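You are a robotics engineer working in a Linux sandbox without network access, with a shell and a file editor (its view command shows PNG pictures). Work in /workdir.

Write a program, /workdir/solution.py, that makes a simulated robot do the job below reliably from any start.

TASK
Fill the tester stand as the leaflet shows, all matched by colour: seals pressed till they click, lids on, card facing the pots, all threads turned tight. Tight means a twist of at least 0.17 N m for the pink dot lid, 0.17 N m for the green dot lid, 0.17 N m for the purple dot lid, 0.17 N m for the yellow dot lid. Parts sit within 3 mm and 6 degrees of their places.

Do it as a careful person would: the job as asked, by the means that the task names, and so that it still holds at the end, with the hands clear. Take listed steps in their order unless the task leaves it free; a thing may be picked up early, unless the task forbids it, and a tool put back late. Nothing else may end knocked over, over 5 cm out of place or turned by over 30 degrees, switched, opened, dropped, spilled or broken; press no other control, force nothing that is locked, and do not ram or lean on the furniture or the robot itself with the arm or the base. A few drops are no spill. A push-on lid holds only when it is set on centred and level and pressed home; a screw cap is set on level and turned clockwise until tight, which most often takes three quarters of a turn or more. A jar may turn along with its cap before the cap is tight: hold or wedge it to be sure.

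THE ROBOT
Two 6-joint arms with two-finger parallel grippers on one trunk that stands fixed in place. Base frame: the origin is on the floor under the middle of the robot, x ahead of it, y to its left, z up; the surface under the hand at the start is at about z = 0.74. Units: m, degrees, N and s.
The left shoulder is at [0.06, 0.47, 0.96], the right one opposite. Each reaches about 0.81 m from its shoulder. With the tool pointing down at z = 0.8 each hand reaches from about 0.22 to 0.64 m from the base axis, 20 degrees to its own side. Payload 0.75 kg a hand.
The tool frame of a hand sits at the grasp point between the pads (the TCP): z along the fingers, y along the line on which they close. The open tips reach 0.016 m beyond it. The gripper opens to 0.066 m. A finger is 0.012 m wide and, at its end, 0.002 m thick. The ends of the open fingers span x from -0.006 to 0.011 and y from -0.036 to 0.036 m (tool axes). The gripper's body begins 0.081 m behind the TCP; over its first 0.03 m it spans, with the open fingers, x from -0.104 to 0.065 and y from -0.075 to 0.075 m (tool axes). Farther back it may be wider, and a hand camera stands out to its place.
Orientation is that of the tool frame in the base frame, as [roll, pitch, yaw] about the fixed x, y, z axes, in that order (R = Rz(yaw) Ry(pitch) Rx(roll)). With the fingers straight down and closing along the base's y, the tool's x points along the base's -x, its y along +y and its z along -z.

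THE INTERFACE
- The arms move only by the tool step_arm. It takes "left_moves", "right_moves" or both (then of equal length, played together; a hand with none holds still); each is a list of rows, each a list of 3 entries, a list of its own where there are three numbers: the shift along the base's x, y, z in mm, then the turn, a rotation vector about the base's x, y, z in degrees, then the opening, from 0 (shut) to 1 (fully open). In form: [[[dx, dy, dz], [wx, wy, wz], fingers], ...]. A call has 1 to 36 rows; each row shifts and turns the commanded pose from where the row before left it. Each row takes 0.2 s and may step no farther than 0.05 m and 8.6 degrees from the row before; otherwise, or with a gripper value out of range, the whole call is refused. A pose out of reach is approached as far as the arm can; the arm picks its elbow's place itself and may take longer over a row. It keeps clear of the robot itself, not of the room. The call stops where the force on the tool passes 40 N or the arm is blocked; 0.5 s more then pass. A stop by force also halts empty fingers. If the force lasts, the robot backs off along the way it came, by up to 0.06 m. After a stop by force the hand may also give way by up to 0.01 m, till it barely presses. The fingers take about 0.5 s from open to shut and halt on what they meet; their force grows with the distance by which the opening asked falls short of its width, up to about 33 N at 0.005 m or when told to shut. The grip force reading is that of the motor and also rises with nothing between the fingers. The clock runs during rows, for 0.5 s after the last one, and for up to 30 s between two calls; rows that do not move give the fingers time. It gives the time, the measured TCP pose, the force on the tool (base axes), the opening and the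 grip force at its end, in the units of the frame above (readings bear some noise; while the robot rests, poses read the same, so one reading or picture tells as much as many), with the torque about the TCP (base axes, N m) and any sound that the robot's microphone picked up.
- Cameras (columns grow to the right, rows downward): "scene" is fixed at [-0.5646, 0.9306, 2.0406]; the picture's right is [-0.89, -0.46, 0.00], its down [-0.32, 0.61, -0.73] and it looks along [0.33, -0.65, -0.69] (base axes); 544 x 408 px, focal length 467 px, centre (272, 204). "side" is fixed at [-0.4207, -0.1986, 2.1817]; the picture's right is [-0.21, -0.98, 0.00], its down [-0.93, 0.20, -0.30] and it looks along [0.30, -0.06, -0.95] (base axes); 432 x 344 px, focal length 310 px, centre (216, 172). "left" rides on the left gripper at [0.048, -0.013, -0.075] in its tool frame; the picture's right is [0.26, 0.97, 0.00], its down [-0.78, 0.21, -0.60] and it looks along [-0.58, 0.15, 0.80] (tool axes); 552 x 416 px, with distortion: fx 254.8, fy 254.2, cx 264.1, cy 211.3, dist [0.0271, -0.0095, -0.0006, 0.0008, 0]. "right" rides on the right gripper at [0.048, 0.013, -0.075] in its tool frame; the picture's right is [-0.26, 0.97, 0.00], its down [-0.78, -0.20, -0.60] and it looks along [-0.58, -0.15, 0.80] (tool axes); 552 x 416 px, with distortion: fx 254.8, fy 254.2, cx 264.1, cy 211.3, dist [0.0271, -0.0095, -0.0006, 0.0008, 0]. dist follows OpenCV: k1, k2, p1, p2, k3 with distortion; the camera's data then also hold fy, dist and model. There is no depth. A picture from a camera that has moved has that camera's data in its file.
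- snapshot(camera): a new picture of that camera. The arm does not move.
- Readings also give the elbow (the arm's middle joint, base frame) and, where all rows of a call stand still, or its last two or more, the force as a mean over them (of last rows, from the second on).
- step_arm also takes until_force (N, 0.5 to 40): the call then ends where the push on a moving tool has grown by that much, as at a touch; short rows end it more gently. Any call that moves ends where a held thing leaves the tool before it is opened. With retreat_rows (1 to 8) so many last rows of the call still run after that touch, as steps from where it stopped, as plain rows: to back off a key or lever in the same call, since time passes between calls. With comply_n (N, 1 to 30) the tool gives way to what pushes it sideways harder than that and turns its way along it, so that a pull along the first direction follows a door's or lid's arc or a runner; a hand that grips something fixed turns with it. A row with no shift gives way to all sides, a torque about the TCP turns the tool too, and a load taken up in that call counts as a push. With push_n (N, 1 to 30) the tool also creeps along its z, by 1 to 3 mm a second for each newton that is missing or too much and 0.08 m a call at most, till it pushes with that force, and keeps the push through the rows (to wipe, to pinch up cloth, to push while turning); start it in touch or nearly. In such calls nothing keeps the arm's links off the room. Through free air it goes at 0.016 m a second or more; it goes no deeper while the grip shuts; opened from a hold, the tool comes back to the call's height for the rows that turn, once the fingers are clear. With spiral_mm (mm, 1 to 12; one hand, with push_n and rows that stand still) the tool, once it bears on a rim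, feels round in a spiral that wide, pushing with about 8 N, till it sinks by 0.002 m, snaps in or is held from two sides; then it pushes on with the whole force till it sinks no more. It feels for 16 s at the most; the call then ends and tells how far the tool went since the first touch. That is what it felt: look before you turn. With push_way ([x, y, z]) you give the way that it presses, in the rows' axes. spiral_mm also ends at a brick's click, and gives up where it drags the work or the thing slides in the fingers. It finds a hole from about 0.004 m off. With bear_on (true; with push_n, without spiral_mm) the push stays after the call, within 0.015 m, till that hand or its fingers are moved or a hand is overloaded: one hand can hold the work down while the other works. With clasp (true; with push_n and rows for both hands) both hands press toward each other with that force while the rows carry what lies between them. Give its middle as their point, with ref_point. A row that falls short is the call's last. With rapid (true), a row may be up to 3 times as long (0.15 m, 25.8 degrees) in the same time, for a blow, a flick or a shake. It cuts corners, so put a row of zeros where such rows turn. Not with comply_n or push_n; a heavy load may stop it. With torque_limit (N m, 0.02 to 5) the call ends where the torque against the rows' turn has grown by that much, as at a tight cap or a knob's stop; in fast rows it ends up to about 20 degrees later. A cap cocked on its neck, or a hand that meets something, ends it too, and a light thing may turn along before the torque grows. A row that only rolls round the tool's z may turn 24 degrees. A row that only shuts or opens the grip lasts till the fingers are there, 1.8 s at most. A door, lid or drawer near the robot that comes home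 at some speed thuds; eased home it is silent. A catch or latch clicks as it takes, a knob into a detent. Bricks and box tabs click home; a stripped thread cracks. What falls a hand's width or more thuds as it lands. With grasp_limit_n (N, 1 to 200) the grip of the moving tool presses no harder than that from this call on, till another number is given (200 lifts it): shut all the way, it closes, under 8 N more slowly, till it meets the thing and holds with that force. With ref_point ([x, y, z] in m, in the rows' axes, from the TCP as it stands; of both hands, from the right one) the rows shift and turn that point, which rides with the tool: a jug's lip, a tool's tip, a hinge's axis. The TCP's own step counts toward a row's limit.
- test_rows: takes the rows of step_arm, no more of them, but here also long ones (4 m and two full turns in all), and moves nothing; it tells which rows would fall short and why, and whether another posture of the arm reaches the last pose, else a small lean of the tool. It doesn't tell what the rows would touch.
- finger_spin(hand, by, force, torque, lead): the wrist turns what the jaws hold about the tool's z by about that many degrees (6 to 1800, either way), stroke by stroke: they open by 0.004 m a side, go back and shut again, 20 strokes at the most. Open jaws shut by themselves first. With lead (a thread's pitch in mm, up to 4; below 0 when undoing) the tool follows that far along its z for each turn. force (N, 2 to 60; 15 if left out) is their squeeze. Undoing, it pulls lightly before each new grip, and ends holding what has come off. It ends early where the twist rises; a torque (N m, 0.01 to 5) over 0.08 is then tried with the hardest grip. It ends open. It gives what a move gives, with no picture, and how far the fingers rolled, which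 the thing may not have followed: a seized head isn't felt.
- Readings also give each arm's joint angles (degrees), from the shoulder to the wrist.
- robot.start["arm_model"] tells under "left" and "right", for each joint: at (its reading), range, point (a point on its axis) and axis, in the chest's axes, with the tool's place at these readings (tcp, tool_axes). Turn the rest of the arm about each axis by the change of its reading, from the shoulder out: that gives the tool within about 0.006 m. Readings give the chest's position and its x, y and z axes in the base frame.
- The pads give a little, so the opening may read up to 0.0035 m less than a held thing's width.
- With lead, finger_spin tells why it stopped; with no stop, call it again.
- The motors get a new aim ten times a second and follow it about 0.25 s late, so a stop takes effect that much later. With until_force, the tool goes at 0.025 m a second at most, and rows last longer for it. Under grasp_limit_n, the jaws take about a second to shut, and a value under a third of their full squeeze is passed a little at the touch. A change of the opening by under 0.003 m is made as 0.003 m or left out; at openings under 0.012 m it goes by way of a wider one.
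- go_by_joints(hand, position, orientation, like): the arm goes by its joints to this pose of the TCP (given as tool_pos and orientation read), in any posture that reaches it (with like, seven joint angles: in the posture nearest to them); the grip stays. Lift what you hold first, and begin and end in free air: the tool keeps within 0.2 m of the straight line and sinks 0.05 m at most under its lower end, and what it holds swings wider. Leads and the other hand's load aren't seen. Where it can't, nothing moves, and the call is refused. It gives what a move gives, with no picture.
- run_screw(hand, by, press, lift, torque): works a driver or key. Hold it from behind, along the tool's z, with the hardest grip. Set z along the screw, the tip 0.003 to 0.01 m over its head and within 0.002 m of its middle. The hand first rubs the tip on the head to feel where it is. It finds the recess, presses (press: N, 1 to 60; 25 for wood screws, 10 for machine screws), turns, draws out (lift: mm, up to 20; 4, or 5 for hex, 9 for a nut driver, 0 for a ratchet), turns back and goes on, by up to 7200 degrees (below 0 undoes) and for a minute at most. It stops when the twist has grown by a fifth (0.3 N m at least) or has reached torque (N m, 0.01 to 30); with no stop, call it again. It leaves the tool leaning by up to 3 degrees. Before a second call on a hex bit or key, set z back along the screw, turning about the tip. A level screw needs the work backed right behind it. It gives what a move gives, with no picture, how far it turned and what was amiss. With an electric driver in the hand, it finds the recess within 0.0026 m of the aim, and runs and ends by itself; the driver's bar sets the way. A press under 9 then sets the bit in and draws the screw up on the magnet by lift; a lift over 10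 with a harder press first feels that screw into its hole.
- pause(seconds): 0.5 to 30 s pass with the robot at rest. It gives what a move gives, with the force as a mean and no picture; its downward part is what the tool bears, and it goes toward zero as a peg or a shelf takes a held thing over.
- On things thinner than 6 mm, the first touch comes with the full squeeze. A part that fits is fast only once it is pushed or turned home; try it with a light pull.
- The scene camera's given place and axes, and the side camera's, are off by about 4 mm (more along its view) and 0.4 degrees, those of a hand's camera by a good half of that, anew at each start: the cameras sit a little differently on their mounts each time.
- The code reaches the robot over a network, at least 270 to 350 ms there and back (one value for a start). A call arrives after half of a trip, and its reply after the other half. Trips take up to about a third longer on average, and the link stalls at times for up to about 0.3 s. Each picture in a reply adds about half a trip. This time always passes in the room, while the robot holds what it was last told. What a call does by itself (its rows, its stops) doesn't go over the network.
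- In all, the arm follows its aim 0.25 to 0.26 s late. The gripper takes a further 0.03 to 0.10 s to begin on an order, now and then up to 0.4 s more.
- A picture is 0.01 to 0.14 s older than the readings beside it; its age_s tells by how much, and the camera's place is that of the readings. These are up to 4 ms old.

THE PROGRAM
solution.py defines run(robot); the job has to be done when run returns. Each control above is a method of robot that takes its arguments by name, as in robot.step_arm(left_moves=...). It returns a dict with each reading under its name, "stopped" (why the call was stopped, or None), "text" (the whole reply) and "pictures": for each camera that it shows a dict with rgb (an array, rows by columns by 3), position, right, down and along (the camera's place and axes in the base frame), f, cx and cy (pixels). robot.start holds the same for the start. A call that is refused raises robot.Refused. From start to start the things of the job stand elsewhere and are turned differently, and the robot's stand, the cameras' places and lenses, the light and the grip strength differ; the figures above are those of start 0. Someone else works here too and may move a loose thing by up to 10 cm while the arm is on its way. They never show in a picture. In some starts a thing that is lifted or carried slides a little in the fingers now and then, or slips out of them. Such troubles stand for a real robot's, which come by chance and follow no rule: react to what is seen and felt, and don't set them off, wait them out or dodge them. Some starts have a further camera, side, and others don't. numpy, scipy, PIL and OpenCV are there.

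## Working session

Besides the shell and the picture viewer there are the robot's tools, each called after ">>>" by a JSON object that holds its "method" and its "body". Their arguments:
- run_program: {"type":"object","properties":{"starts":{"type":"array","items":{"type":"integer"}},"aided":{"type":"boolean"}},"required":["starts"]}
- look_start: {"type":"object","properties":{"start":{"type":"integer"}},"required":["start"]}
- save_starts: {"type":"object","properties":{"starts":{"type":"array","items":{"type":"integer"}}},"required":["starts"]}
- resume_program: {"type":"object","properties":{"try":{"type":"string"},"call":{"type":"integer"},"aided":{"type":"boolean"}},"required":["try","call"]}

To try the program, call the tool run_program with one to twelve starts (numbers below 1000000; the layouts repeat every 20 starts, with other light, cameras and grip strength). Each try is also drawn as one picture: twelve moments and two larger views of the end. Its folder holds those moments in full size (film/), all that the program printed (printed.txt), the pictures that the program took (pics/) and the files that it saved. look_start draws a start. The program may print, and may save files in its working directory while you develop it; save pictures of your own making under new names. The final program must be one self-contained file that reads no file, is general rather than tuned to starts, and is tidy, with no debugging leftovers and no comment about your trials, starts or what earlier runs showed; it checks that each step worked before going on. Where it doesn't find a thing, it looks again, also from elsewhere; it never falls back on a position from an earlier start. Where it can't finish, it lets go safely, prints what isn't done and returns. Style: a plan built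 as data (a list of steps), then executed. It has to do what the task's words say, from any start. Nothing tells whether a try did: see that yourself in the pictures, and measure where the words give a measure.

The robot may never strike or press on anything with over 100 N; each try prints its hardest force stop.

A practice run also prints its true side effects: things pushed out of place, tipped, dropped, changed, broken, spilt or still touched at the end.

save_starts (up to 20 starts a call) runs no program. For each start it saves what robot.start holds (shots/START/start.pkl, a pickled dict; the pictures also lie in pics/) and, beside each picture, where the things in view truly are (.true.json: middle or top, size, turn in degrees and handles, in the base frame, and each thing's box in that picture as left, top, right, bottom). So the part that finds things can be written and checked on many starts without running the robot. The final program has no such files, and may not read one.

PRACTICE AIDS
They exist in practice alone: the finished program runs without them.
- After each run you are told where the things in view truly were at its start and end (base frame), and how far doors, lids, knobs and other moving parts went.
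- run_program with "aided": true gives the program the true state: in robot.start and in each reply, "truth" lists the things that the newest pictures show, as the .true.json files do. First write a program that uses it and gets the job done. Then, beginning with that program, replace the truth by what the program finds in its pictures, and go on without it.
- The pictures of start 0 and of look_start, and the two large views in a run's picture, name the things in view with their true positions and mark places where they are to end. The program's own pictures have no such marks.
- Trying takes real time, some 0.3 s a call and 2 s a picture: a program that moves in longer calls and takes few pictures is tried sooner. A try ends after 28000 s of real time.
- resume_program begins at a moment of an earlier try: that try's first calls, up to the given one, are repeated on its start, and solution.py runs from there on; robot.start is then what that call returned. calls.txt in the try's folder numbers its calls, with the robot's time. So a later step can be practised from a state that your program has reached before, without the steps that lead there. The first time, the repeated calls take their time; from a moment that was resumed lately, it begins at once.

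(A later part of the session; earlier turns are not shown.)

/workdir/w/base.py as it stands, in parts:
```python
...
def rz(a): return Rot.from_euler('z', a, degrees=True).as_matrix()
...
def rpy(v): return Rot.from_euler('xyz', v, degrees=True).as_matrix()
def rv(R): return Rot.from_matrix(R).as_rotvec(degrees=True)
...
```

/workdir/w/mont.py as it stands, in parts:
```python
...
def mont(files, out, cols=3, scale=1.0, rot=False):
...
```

View /workdir/w/a.png

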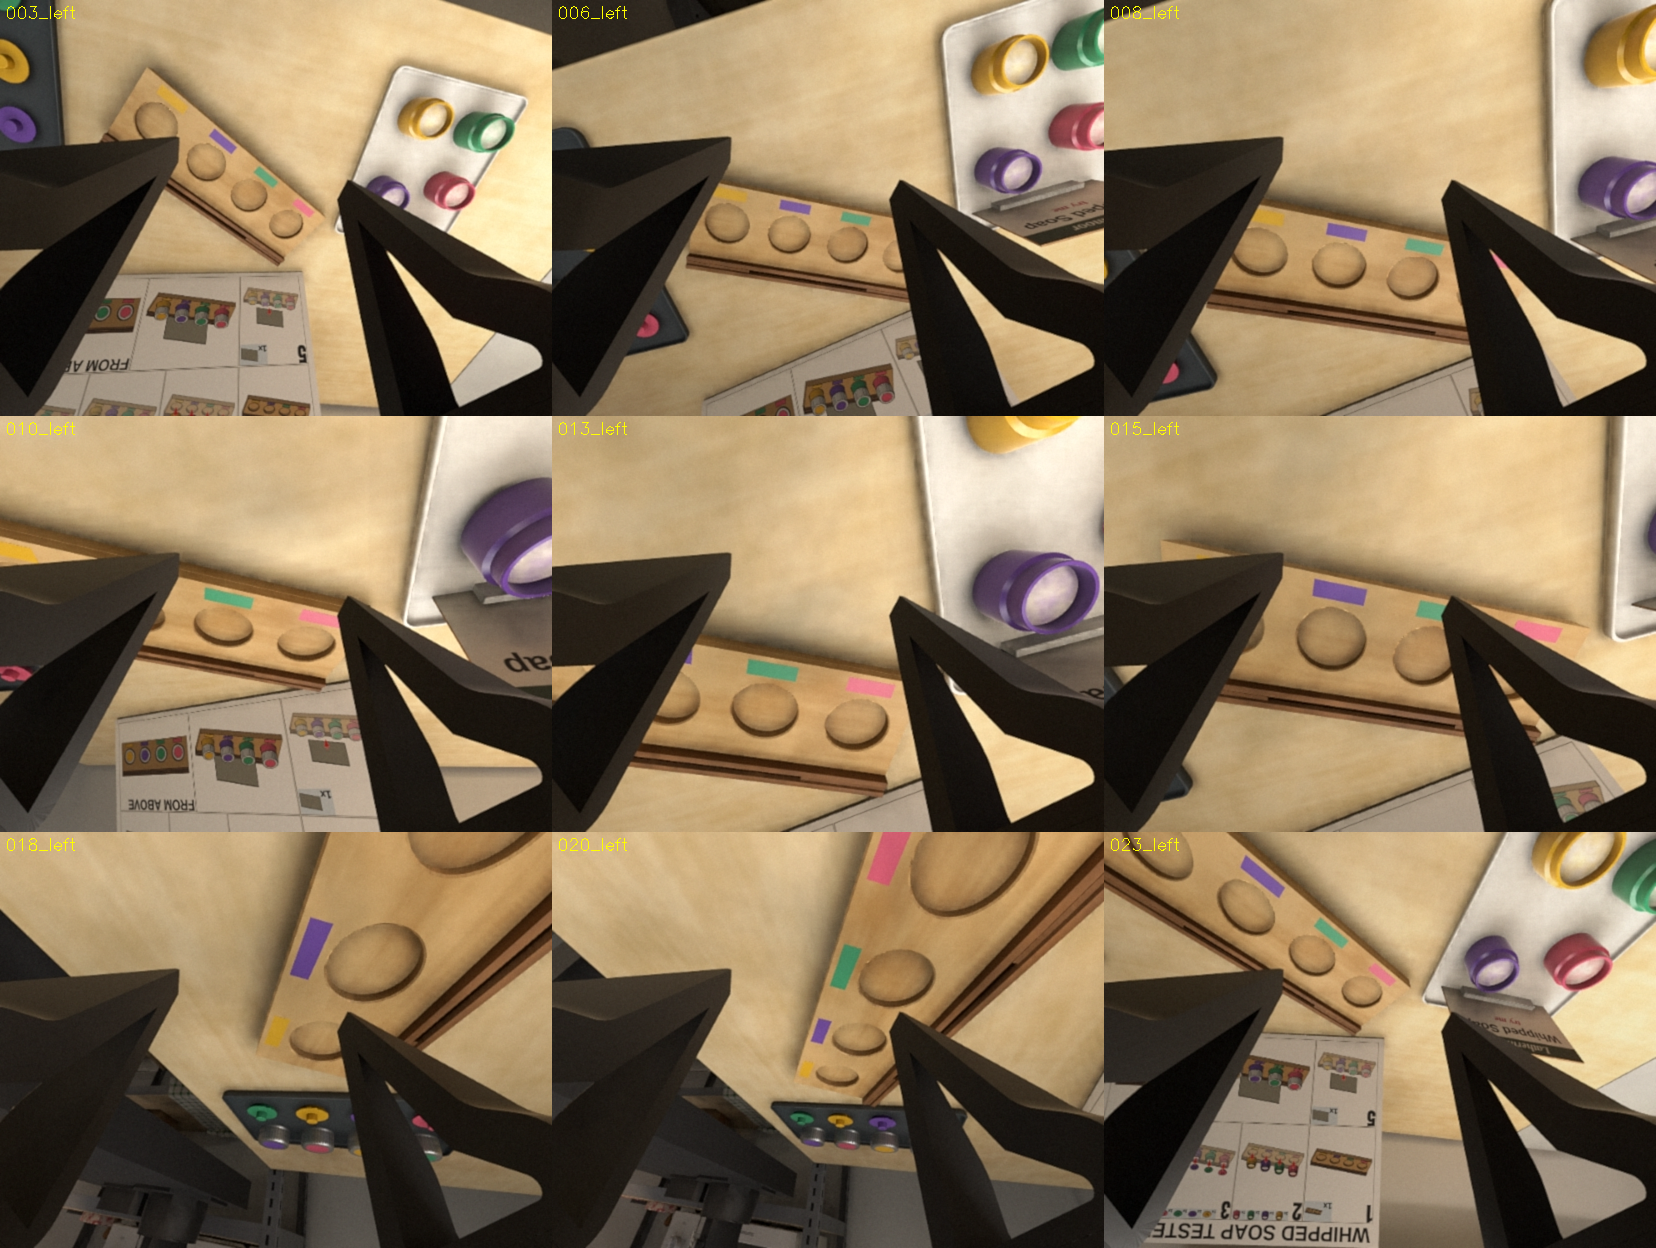

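View /workdir/w/b.png

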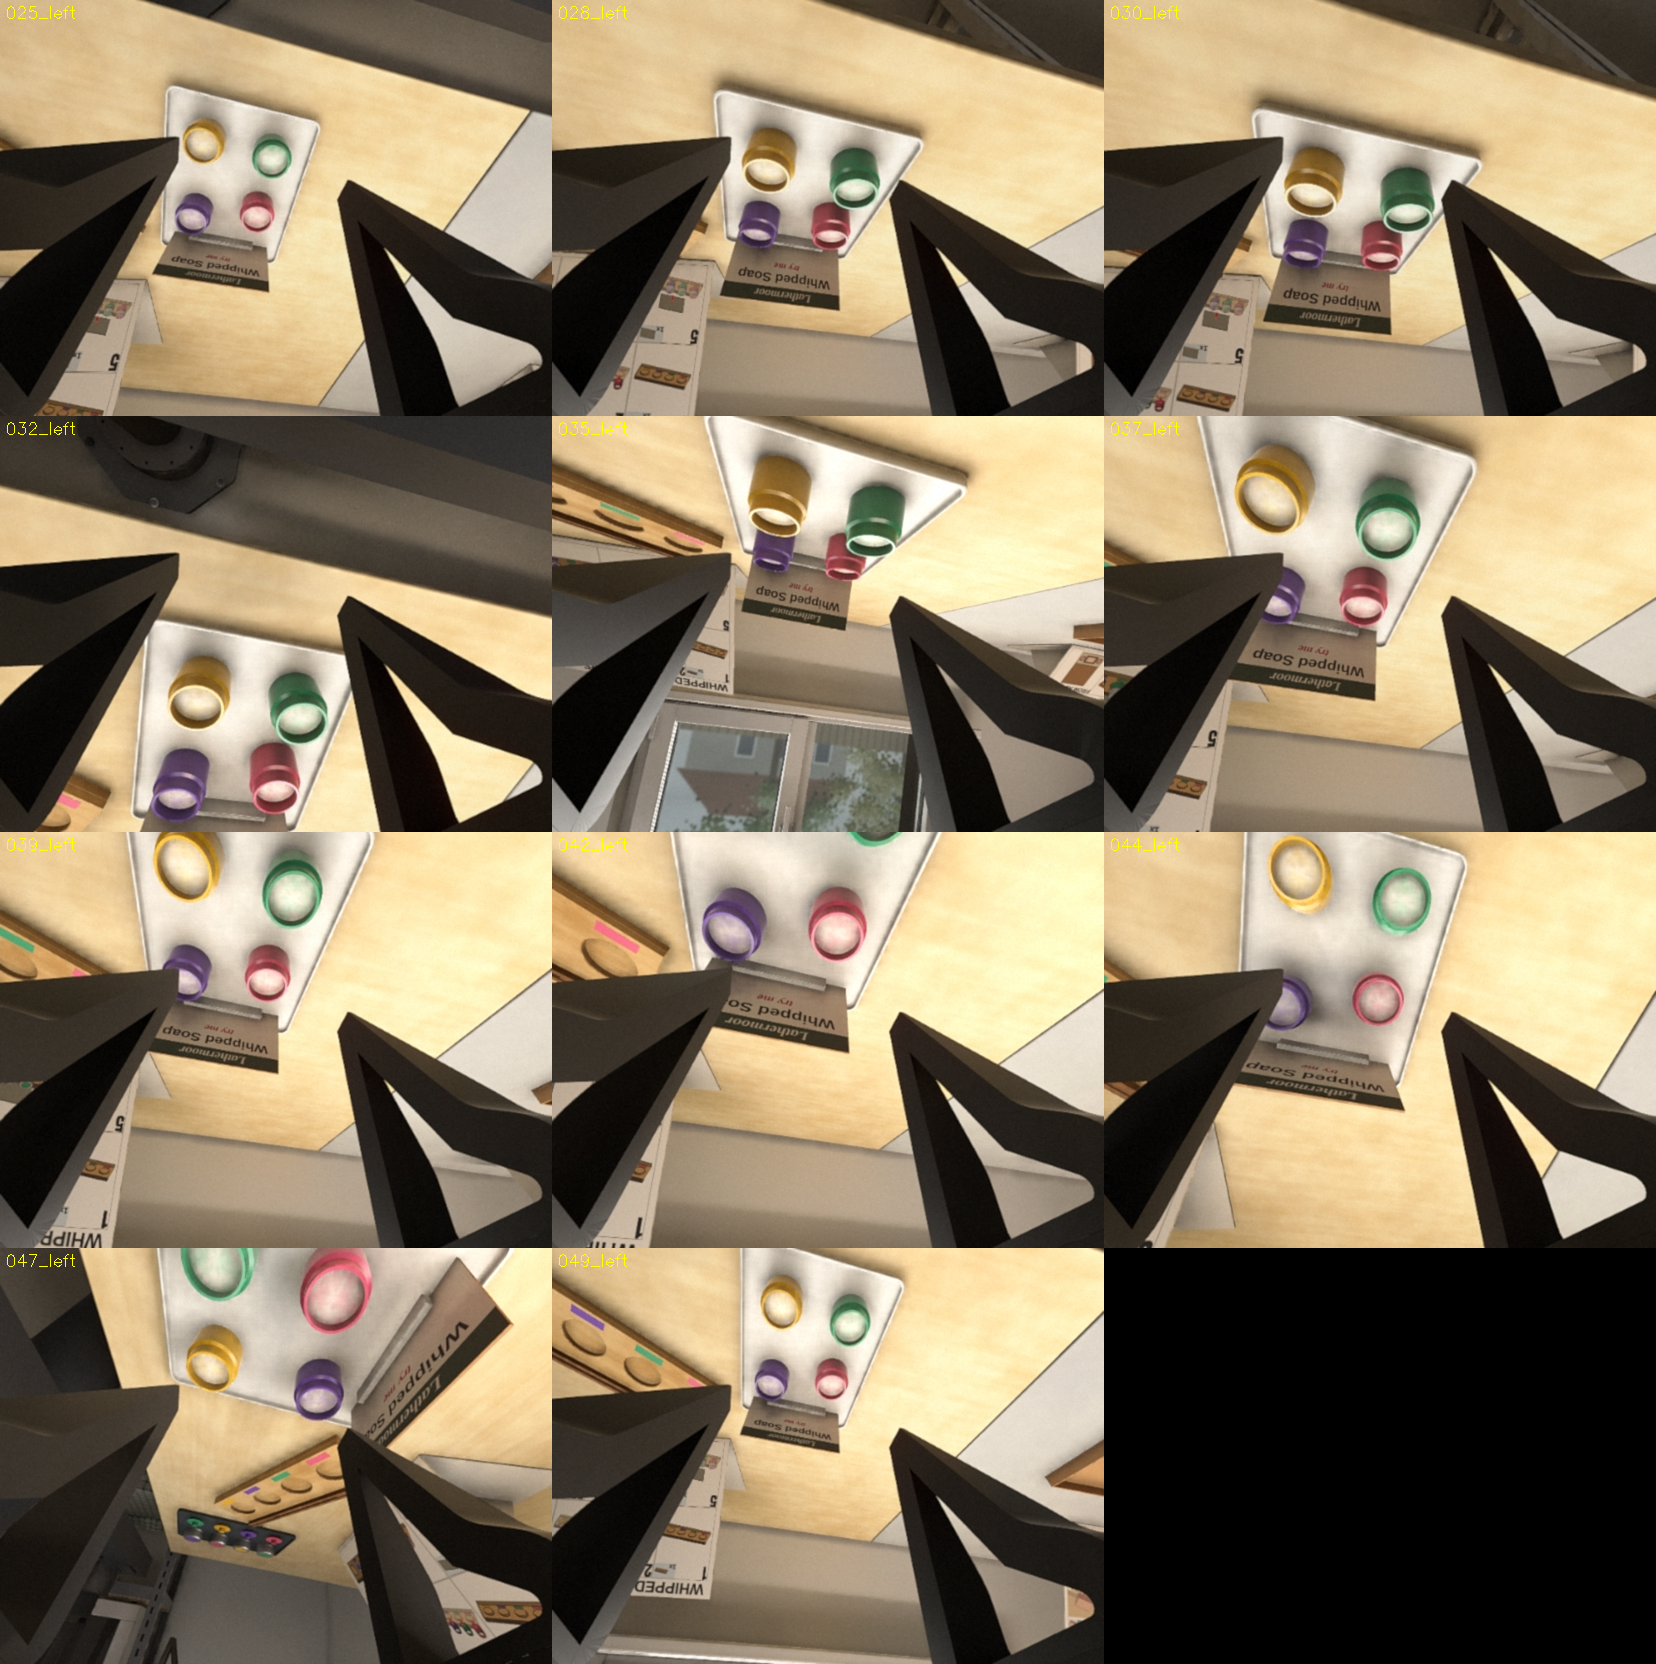

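View /workdir/w/c.png

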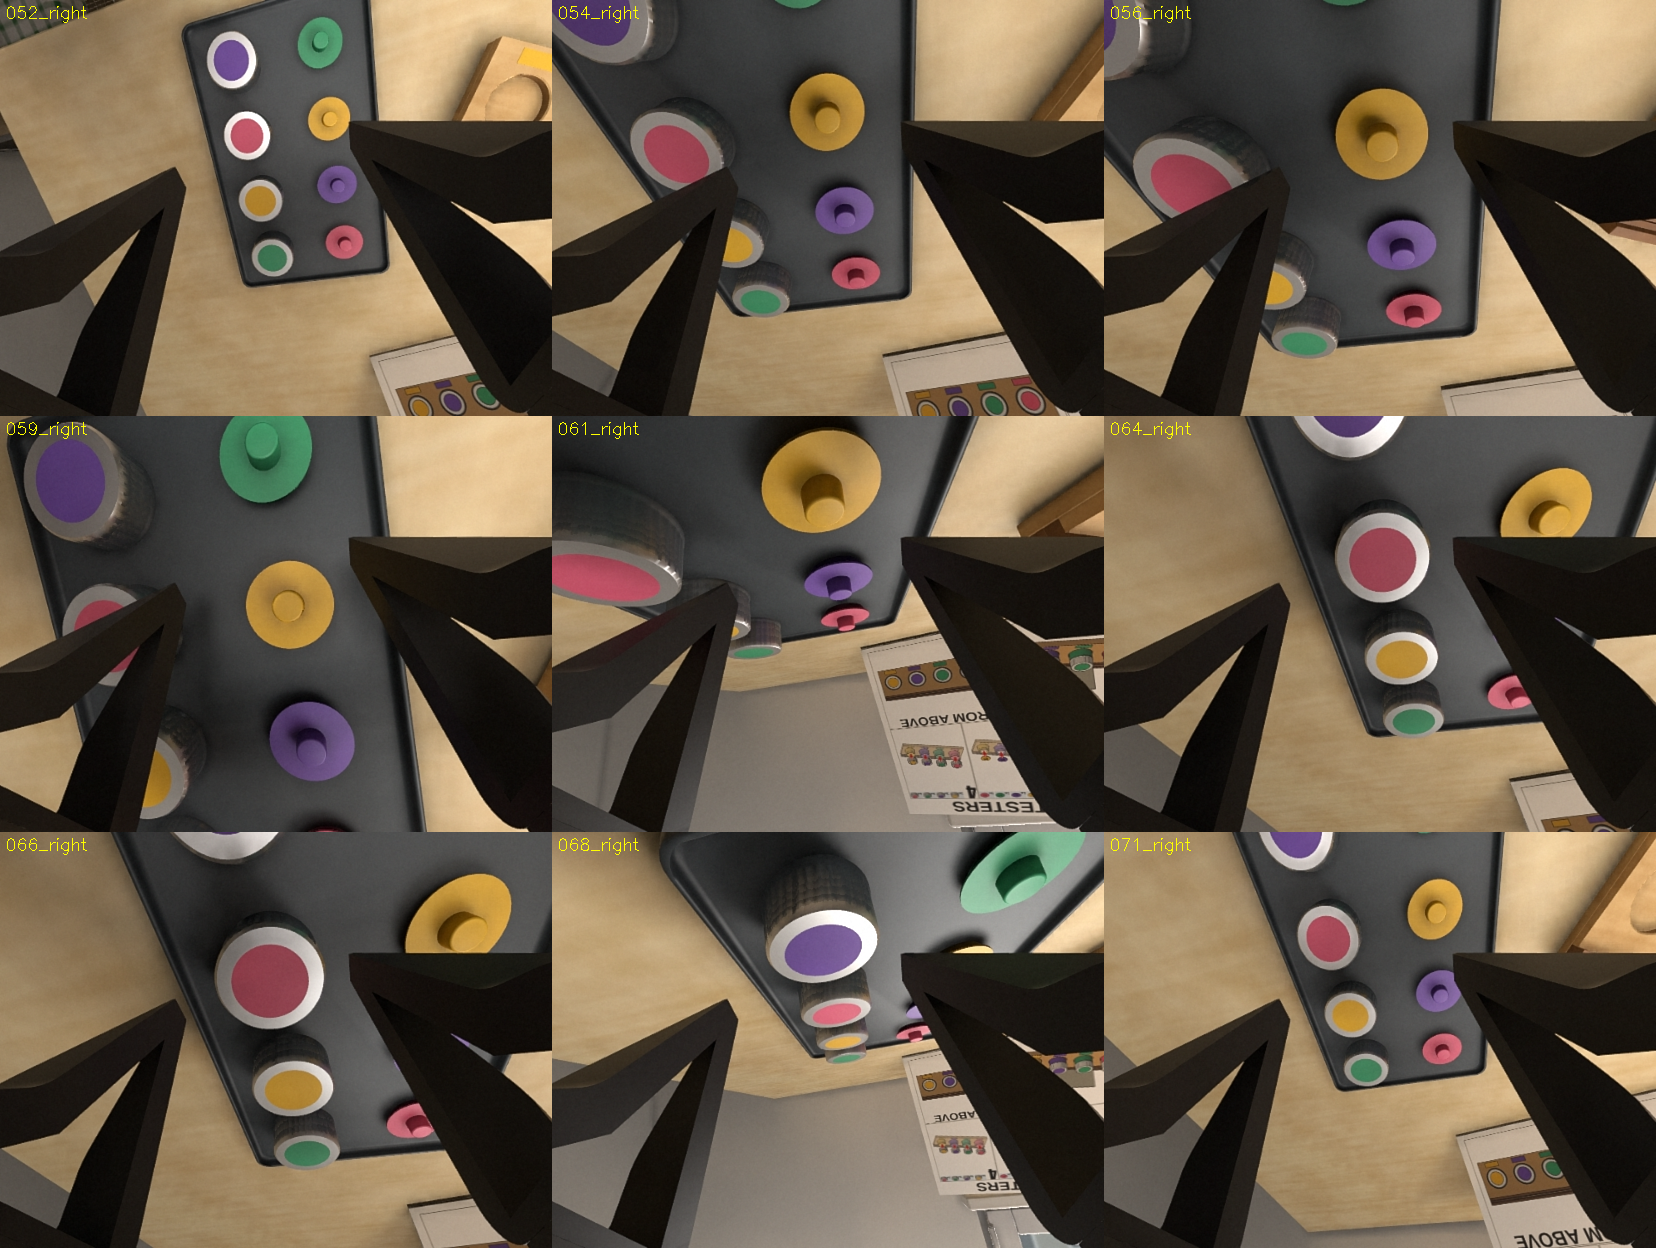

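```bash
cd /workdir; python3 -c "
import sys,pickle; sys.path.insert(0,'w')
from base import *
L=pickle.load(open('runs/003_start0/log.pkl','rb'))
for tag,c,r in L:
    if 'time_s' in r:
        h='left' if 'left joints allow a turn about the tool\'s z of' in r else 'right'
        print(h,c[h][0],np.array(r[h+'_tool_pos'])-c[h][0], rv(rpy(r[h+'_orientation'])@c[h][1].T).round(1), r[h+'_joint angles'], r[h+'_wrist_force'], [l for l in r['text'].split('\n') if 'short' in l])
    else: last=r
print({k:v for k,v in last.items() if k not in('pictures','truth')}, last['pictures']['right'].keys())
"
```

```text
right [ 0.35 -0.35  1.  ] [-0.0003  0.0015  0.0021] [ 0.3  0.6 -0.1] [22.6, -6.3, 0.0, 108.4, 0.2, 79.4, 22.5] [4.8, 2.2, 1.5] []
left [0.5  0.05 0.97] [-0.1041  0.0121  0.0419] [  0.8 -15.9  -0. ] [48.2, 51.3, 0.0, 17.6, 7.0, 117.6, 51.1] [-4.6, 5.2, -2.2] ['left hand out of reach, approached as far as the arm can: row 2 (row 2: the arm is stretched; short by 0.01 m and 1.0 degrees)']
left [0.47 0.05 0.92] [-0.1017  0.0137  0.0338] [ -6.8 -13.2   0.4] [50.7, 46.8, 0.0, 38.5, 5.6, 108.8, 23.4] [9.3, -10.2, 1.8] []
left [0.47 0.05 0.84] [-0.1024  0.015   0.0418] [ -7.5 -13.7   0.5] [50.7, 46.4, 0.0, 53.0, 5.4, 94.0, 21.9] [3.8, -4.7, 0.3] []
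left [0.52 0.13 0.8 ] [-0.1066  0.0152  0.0385] [ -7.4 -12.8  -0.1] [44.1, 25.9, 0.0, 99.1, -5.4, 40.7, 18.5] [4.6, -4.3, -2.2] []
left [0.52 0.13 0.79] [-0.1071  0.0147  0.0449] [ -7.8 -13.6  -0.3] [41.3, 43.2, 0.0, 68.2, 3.2, 82.6, 11.2] [-7.6, 5.7, 1.0] []
left [0.53 0.03 0.79] [-0.1038  0.0205  0.0517] [ -8.4 -14.3  -0.3] [47.3, 68.8, 0.0, 16.7, 4.7, 107.1, 18.7] [-8.3, 9.3, 5.4] ['left hand out of reach, approached as far as the arm can: row 3 (row 3: joint 2 at its end (1 is at the shoulder); short by 0.007 m and 0.0 degrees)']
left [0.53 0.03 0.8 ] [-0.1084  0.022   0.0309] [-12.7  10.3  -0. ] [43.3, 47.5, 0.0, 61.2, 17.2, 70.9, -81.3] [7.4, -7.5, -2.6] []
left [0.58 0.12 0.82] [-0.1059  0.0235  0.0318] [-13.2  10.4   0.4] [32.0, 42.5, 0.0, 66.5, 17.4, 73.6, -92.0] [8.6, -4.1, -0.9] []
left [0.5  0.1  0.92] [-0.1049  0.0236  0.0373] [  1.3 -15.4  -0.6] [51.2, 20.0, 0.0, 83.8, -13.7, 67.9, 54.8] [-0.1, 1.5, -2.7] []
left [0.4  0.32 0.95] [-0.1039  0.0186  0.0481] [ -0.2 -16.2   0. ] [27.6, -13.2, 0.0, 116.4, 2.0, 80.1, 27.2] [2.1, -3.1, 0.4] []
left [0.354 0.283 0.84 ] [-0.1026  0.0207  0.0527] [ -0.1 -16.5  -0.4] [50.9, -16.1, 0.0, 143.1, -18.4, 43.8, 62.8] [1.3, 0.0, 3.1] []
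left [0.354 0.283 0.81 ] [-0.103   0.0213  0.0524] [ -0.1 -16.5  -0.5] [50.9, -11.1, 0.0, 146.0, -21.7, 36.4, 67.0] [0.5, 0.3, 2.6] []
left [0.354 0.283 0.81 ] [-0.1072  0.0218  0.0495] [ -0.3 -16.4  -0.1] [35.1, 1.3, 0.0, 131.6, 9.4, 58.5, 29.2] [-3.6, 2.2, -0.2] []
left [0.33  0.283 0.82 ] [-0.1026  0.0199  0.0518] [ -0.3 -16.6  -0.5] [82.3, -9.2, 0.0, 157.9, -69.8, 50.0, 138.2] [1.5, -0.7, 2.6] []
left [0.43  0.325 0.85 ] [-0.109   0.0216  0.0474] [ -0.1 -16.2  -0.4] [30.9, -11.8, 0.0, 137.9, -12.5, 40.6, 39.0] [-3.7, 1.1, 0.6] []
left [0.45  0.325 0.9  ] [-0.1092  0.0205  0.0432] [  0.2 -15.5  -0.5] [28.8, -13.3, 0.0, 128.9, -9.7, 51.3, 33.5] [0.0, -1.0, -4.6] []
left [0.51  0.325 0.88 ] [-0.1085  0.0211  0.0461] [ -0.1 -15.9  -0.4] [23.3, -2.0, 0.0, 120.6, -8.3, 47.1, 27.7] [-4.1, 1.2, 0.7] []
left [0.53  0.325 0.88 ] [-0.1073  0.0198  0.0473] [ -0.1 -15.9  -0.3] [16.9, 18.0, 0.0, 92.8, 4.1, 82.8, 15.6] [-5.1, 0.7, -0.8] []
left [0.51 0.35 0.88] [-0.1044  0.0189  0.0444] [-16.7   1.9   0. ] [7.1, 5.6, 0.0, 111.7, 18.7, 63.9, -91.4] [5.4, -1.1, -0.9] []
left [0.4 0.3 1. ] [-0.1054  0.0203  0.0433] [  0.2 -15.6  -0.6] [39.7, -23.2, 0.0, 117.7, -10.4, 73.8, 40.9] [-0.1, -0.1, -3.2] []
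right [ 0.42 -0.25  0.95] [-0.0024 -0.0034 -0.0002] [ 0.2  0.2 -0.2] [26.9, 26.1, 0.0, 76.6, 9.2, 95.3, 26.4] [-6.7, -3.9, -0.8] []
right [ 0.398 -0.205  0.82 ] [-0.0006 -0.0018  0.0054] [ 0.6 -0.4  0.2] [37.8, 25.9, 0.0, 100.6, 0.4, 52.8, 37.3] [-0.4, 1.0, 2.1] []
right [ 0.398 -0.205  0.785] [-0.0012 -0.002   0.0053] [ 0.6 -0.3  0.2] [37.8, 30.0, 0.0, 101.8, 0.4, 47.6, 37.3] [1.0, 0.3, 2.1] []
right [ 0.398 -0.205  0.785] [-0.0056 -0.0024  0.0011] [-0.2 -0.3 -0. ] [31.4, 45.7, 0.0, 78.2, 14.9, 82.4, 25.9] [-6.3, -3.3, 1.8] []
right [ 0.398 -0.205  0.79 ] [-0.001  -0.0039 -0.0013] [-0.2  0.1  0.2] [49.6, 25.3, 0.0, 122.2, -73.6, 27.0, 115.3] [3.8, 1.4, -1.0] []
right [ 0.393 -0.288  0.82 ] [-0.0071 -0.0026 -0.0007] [-0.1  0.5 -0.3] [28.7, 19.2, 0.0, 113.9, 0.3, 47.4, 28.8] [-3.5, -1.2, -1.2] []
right [ 0.393 -0.288  0.795] [-0.0018  0.0004  0.0055] [ 0.5 -0.4 -0.3] [28.7, 22.0, 0.0, 114.0, 0.3, 43.5, 28.7] [-0.1, -0.4, 1.9] []
right [ 0.3   -0.285  0.8  ] [ 0.     -0.0015  0.0035] [-0.1 -0.2  0.2] [55.7, 9.9, 0.0, 148.3, -89.8, 28.4, 139.6] [1.6, 1.9, -1.2] []
right [ 0.4  -0.25  0.9 ] [-0.0061 -0.0004  0.0013] [-0.   0.3  0.2] [33.2, 14.4, 0.0, 102.3, 0.2, 63.6, 32.9] [-4.1, -2.1, -0.3] []
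right [0.45 0.   0.9 ] [-0.0046 -0.0244 -0.001 ] [-0.  -0.   0.3] [49.1, 63.1, 0.0, 16.1, 0.1, 100.8, 48.8] [-3.5, -5.4, 0.1] ['right hand out of reach, approached as far as the arm can: row 7 (row 7: the arm is stretched; short by 0.023 m and 0.0 degrees)']
{'stopped': None, 'text': 'taken', 'taken': ''} dict_keys(['position', 'right', 'down', 'along', 'f', 'cx', 'cy', 'fy', 'dist', 'model', 'age_s', 'rgb'])
```

```bash
cd /workdir; cat > w/truth.py <<'EOF'
import json, glob, pickle, numpy as np
def truth(s):
    T={}
    for f in glob.glob(f'/workdir/shots/{s}/pics/*.true.json'):
        for t in json.load(open(f))['things']: T[t['name']]=t
    return T
EOF
python3 -c "
import sys; sys.path.insert(0,'w')
from truth import *
np.set_printoptions(precision=3,suppress=True,linewidth=200)
SL=np.array([.06,.47]);SR=np.array([.06,-.47])
for s in range(20):
    T=truth(s); st=T['tester stand']; a=np.radians(st['yaw']); u=np.array([np.cos(a),np.sin(a)]); v=np.array([-u[1],u[0]])
    W=[np.array(st['centre'][:2])+u*k-v*0.005 for k in (-.105,-.035,.035,.105)]
    lids=max(np.linalg.norm(np.array(t['centre'][:2])-SR) for n,t in T.items() if 'dot' in n)
    seals=max(np.linalg.norm(np.array(t['centre'][:2])-SR) for n,t in T.items() if 'seal' in n)
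    pots=max(np.linalg.norm(np.array(t['centre'][:2])-SL) for n,t in T.items() if n.endswith('pot'))
    d=pickle.load(open(f'shots/{s}/start.pkl','rb'))
    print(s,st['centre'][:2],st['yaw'],'L',np.array([np.linalg.norm(w-SL) for w in W]),'R',np.array([np.linalg.norm(w-SR) for w in W]),'%.3f %.3f %.3f'%(lids,seals,pots), T.get('tester leaflet',{}).get('centre'), T.get('tester leaflet',{}).get('yaw'),T.get('tester leaflet',{}).get('size'))
"
python3 -c "
import cv2,numpy as np
a=cv2.imread('runs/003_start0/pics/020_left.png')[0:280,230:552]
b=cv2.imread('runs/003_start0/pics/013_left.png')[130:410,60:382]
c=cv2.imread('runs/003_start0/pics/010_left.png')[20:300,230:552]
d=cv2.imread('runs/003_start0/pics/061_right.png')[0:280,30:352]
im=np.vstack([np.hstack([a,b]),np.hstack([c,d])])
cv2.imwrite('w/a.png',cv2.resize(im,None,fx=2.5,fy=2.5,interpolation=cv2.INTER_CUBIC))
"
```

```text
0 [0.49, 0.049] -119.0 L [0.578 0.589 0.607 0.633] R [0.777 0.708 0.639 0.57 ] 0.502 0.541 0.444 None None None
1 [0.526, 0.051] 74.0 L [0.683 0.647 0.617 0.593] R [0.609 0.67  0.733 0.797] 0.521 0.551 0.422 None None None
2 [0.453, -0.019] -17.0 L [0.547 0.602 0.659 0.719] R [0.559 0.58  0.609 0.644] 0.516 0.553 0.435 None None None
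3 [0.5, 0.052] -99.0 L [0.55  0.584 0.623 0.668] R [0.772 0.71  0.65  0.592] 0.510 0.551 0.422 None None None
4 [0.47, -0.002] -64.0 L [0.523 0.59  0.658 0.726] R [0.666 0.632 0.605 0.585] 0.450 0.484 0.405 None None None
5 [0.505, 0.085] -159.0 L [0.641 0.601 0.568 0.542] R [0.806 0.744 0.684 0.626] 0.563 0.598 0.473 None None None
6 [0.446, 0.054] -180.0 L [0.64  0.588 0.54  0.498] R [0.722 0.676 0.635 0.599] 0.541 0.558 0.422 None None None
7 [0.515, -0.027] 180.0 L [0.745 0.694 0.647 0.604] R [0.717 0.664 0.614 0.569] 0.542 0.565 0.517 None None None
8 [0.457, 0.049] 102.0 L [0.673 0.611 0.552 0.495] R [0.595 0.635 0.68  0.73 ] 0.515 0.552 0.412 None None None
9 [0.54, -0.005] -89.0 L [0.601 0.647 0.697 0.751] R [0.741 0.689 0.641 0.597] 0.543 0.571 0.494 None None None
10 [0.427, 0.032] -169.0 L [0.625 0.585 0.551 0.524] R [0.706 0.651 0.6   0.553] 0.469 0.510 0.380 None None None
11 [0.422, -0.087] -172.0 L [0.711 0.675 0.646 0.622] R [0.615 0.558 0.503 0.453] 0.434 0.456 0.444 None None None
12 [0.557, -0.021] -90.0 L [0.625 0.671 0.72  0.773] R [0.741 0.69  0.643 0.6  ] 0.585 0.613 0.551 None None None
13 [0.495, 0.037] 157.0 L [0.711 0.645 0.579 0.516] R [0.711 0.684 0.663 0.649] 0.564 0.601 0.470 None None None
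14 [0.52, -0.049] -9.0 L [0.62  0.67  0.724 0.78 ] R [0.56  0.598 0.642 0.69 ] 0.558 0.590 0.475 None None None
15 [0.508, 0.06] -175.0 L [0.679 0.628 0.58  0.538] R [0.775 0.723 0.673 0.628] 0.562 0.597 0.463 None None None
16 [0.47, 0.044] -93.0 L [0.521 0.564 0.612 0.664] R [0.743 0.683 0.626 0.572] 0.515 0.552 0.422 None None None
17 [0.602, 0.046] -89.0 L [0.623 0.663 0.707 0.755] R [0.82  0.769 0.721 0.678] 0.608 0.645 0.538 None None None
18 [0.453, -0.071] 176.0 L [0.737 0.688 0.643 0.602] R [0.637 0.587 0.542 0.502] 0.485 0.509 0.477 None None None
19 [0.515, 0.033] -83.0 L [0.55  0.601 0.655 0.713] R [0.748 0.698 0.652 0.611] 0.516 0.553 0.429 None None None
```

View /workdir/w/a.png

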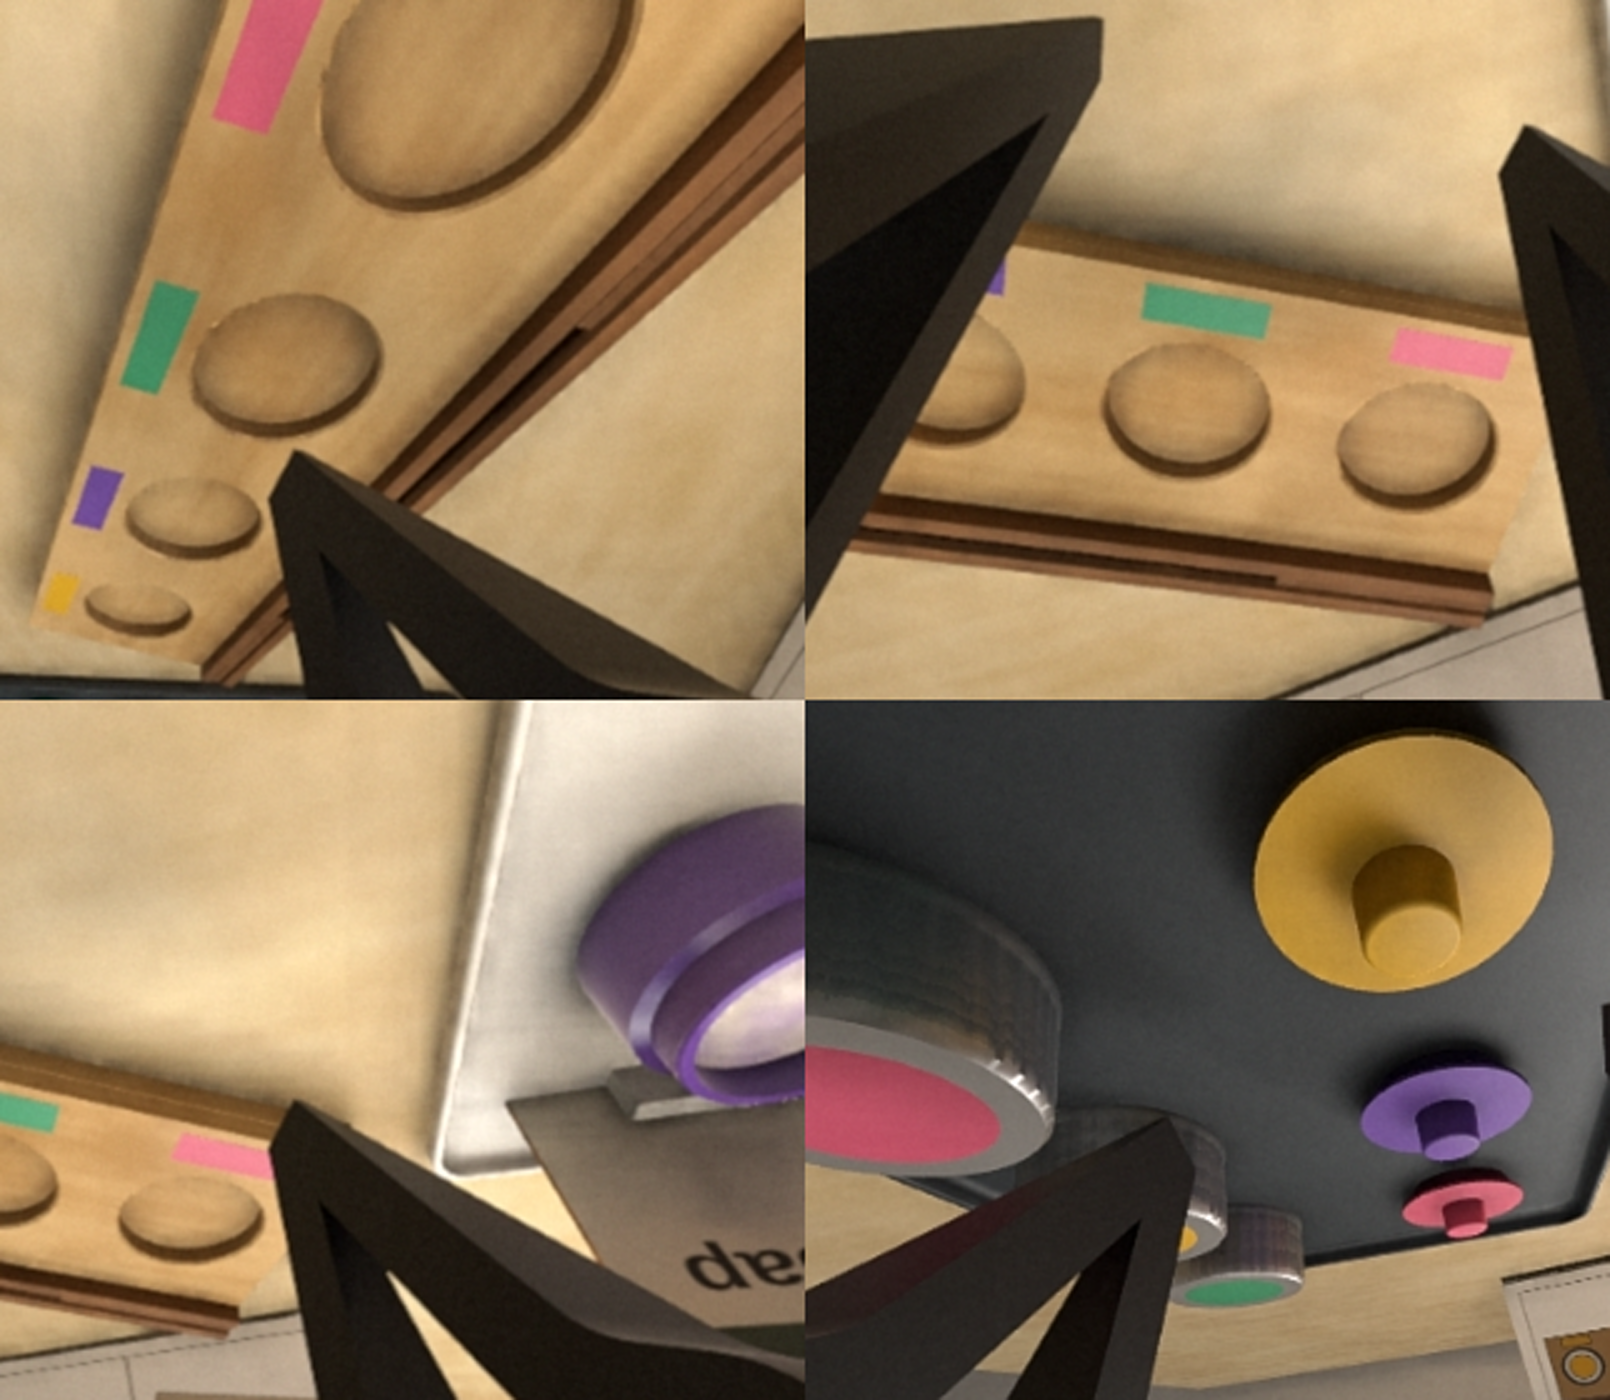

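```bash
cd /workdir; cat > w/vt.py <<'EOF'
import numpy as np, cv2, pickle, sys
sys.path.insert(0,'/workdir/w')
from base import *
from truth import truth
def camR(p):
    R=np.array([p['right'],p['down'],p['along']]).T
    U,_,V=np.linalg.svd(R); return U@V
def proj(p, X, R=None, t=None):
    R=camR(p) if R is None else R; t=p['position'] if t is None else t
    c=(np.asarray(X)-t)@R
    x=c[...,0]/c[...,2]; y=c[...,1]/c[...,2]
    if 'dist' in p:
        k1,k2,p1,p2,k3=p['dist']; r2=x*x+y*y; k=1+r2*(k1+r2*(k2+r2*k3))
        x,y=x*k+2*p1*x*y+p2*(r2+2*x*x), y*k+p1*(r2+2*y*y)+2*p2*x*y
    return np.stack([p['f']*x+p['cx'],p.get('fy',p['f'])*y+p['cy']],-1), c[...,2]
def circ(c,r,n=48):
    a=np.linspace(0,2*np.pi,n+1); return np.array(c)+np.stack([r*np.cos(a),r*np.sin(a),0*a],1)
def poly(P,n=12):
    P=np.array(P,float); return np.vstack([np.linspace(P[i],P[(i+1)%len(P)],n) for i in range(len(P))])
def rect(x0,x1,y0,y1,z): return poly([[x0,y0,z],[x1,y0,z],[x1,y1,z],[x0,y1,z]])
def views(run):
    L=pickle.load(open(f'/workdir/runs/{run}/log.pkl','rb')); out=[]; last={}
    for tag,c,r in L:
        last.update({k:v for k,v in r.items() if k!='pictures'})
        for h,p in r['pictures'].items(): out.append((h,p,dict(last),tag))
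    return out
def draw(im,p,curves,S,R=None,t=None,col=(255,0,0)):
    for C in curves:
        uv,z=proj(p,C,R,t); ok=(z>0.02)&(np.abs(uv-[276,208]).max(1)<330)
        for q in uv[ok]: cv2.circle(im,tuple(((q+0.5)*S*16-8).round().astype(int).tolist()),12,col,-1,cv2.LINE_AA,4)
def scene_curves(T):
    C=[]
    for n,t in T.items():
        c=np.array(t['centre'])
        if n.endswith('pot'): C.append(circ([c[0],c[1],.786],.021))
        if 'seal' in n: C.append(circ([c[0],c[1],.75],.021)); C.append(circ([c[0],c[1],.76],.006,16))
        if 'dot' in n: C.append(circ([c[0],c[1],.768],.017))
        if 'stand' in n:
            R=rz(t['yaw']); o=np.array([c[0],c[1],.74])
            for k in (-.105,-.035,.035,.105): C.append(circ([k,-.005,.016],.026)@R.T+o)
            C.append(rect(-.15,.15,-.055,.055,.016)@R.T+o)
    return C
EOF
python3 -c "
import sys; sys.path.insert(0,'w')
from vt import *; from mont import mont
V=views('003_start0'); C=scene_curves(truth(0)); ims=[]
for i in (0,1,5,7,9,14,20,21,28):
    h,p,r,_=V[i]; im=p['rgb'][:,:,::-1].copy(); draw(im,p,C,1); ims.append(im)
mont(ims,'w/a.png',3,1)
for h,p,r,_ in V[:2]+V[-2:]:
    R=rpy(r[h+'_orientation']); print((p['position']-r[h+'_tool_pos'])@R, (R.T@camR(p)).T.ravel())
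"
```

```text
[ 0.0478 -0.0128 -0.0765] [ 0.2538  0.9672  0.0053 -0.7731  0.2062 -0.5998 -0.5813  0.1482  0.8001]
[ 0.0477 -0.0126 -0.0748] [ 0.2557  0.9667 -0.0001 -0.7755  0.2051 -0.5971 -0.5772  0.1528  0.8022]
[ 0.0485  0.0135 -0.0749] [-0.2563  0.9666 -0.0009 -0.775  -0.206  -0.5974 -0.5776 -0.1524  0.8019]
[ 0.0489  0.0131 -0.0709] [-0.2559  0.9666  0.0116 -0.7813 -0.1997 -0.5914 -0.5694 -0.1604  0.8063]
```

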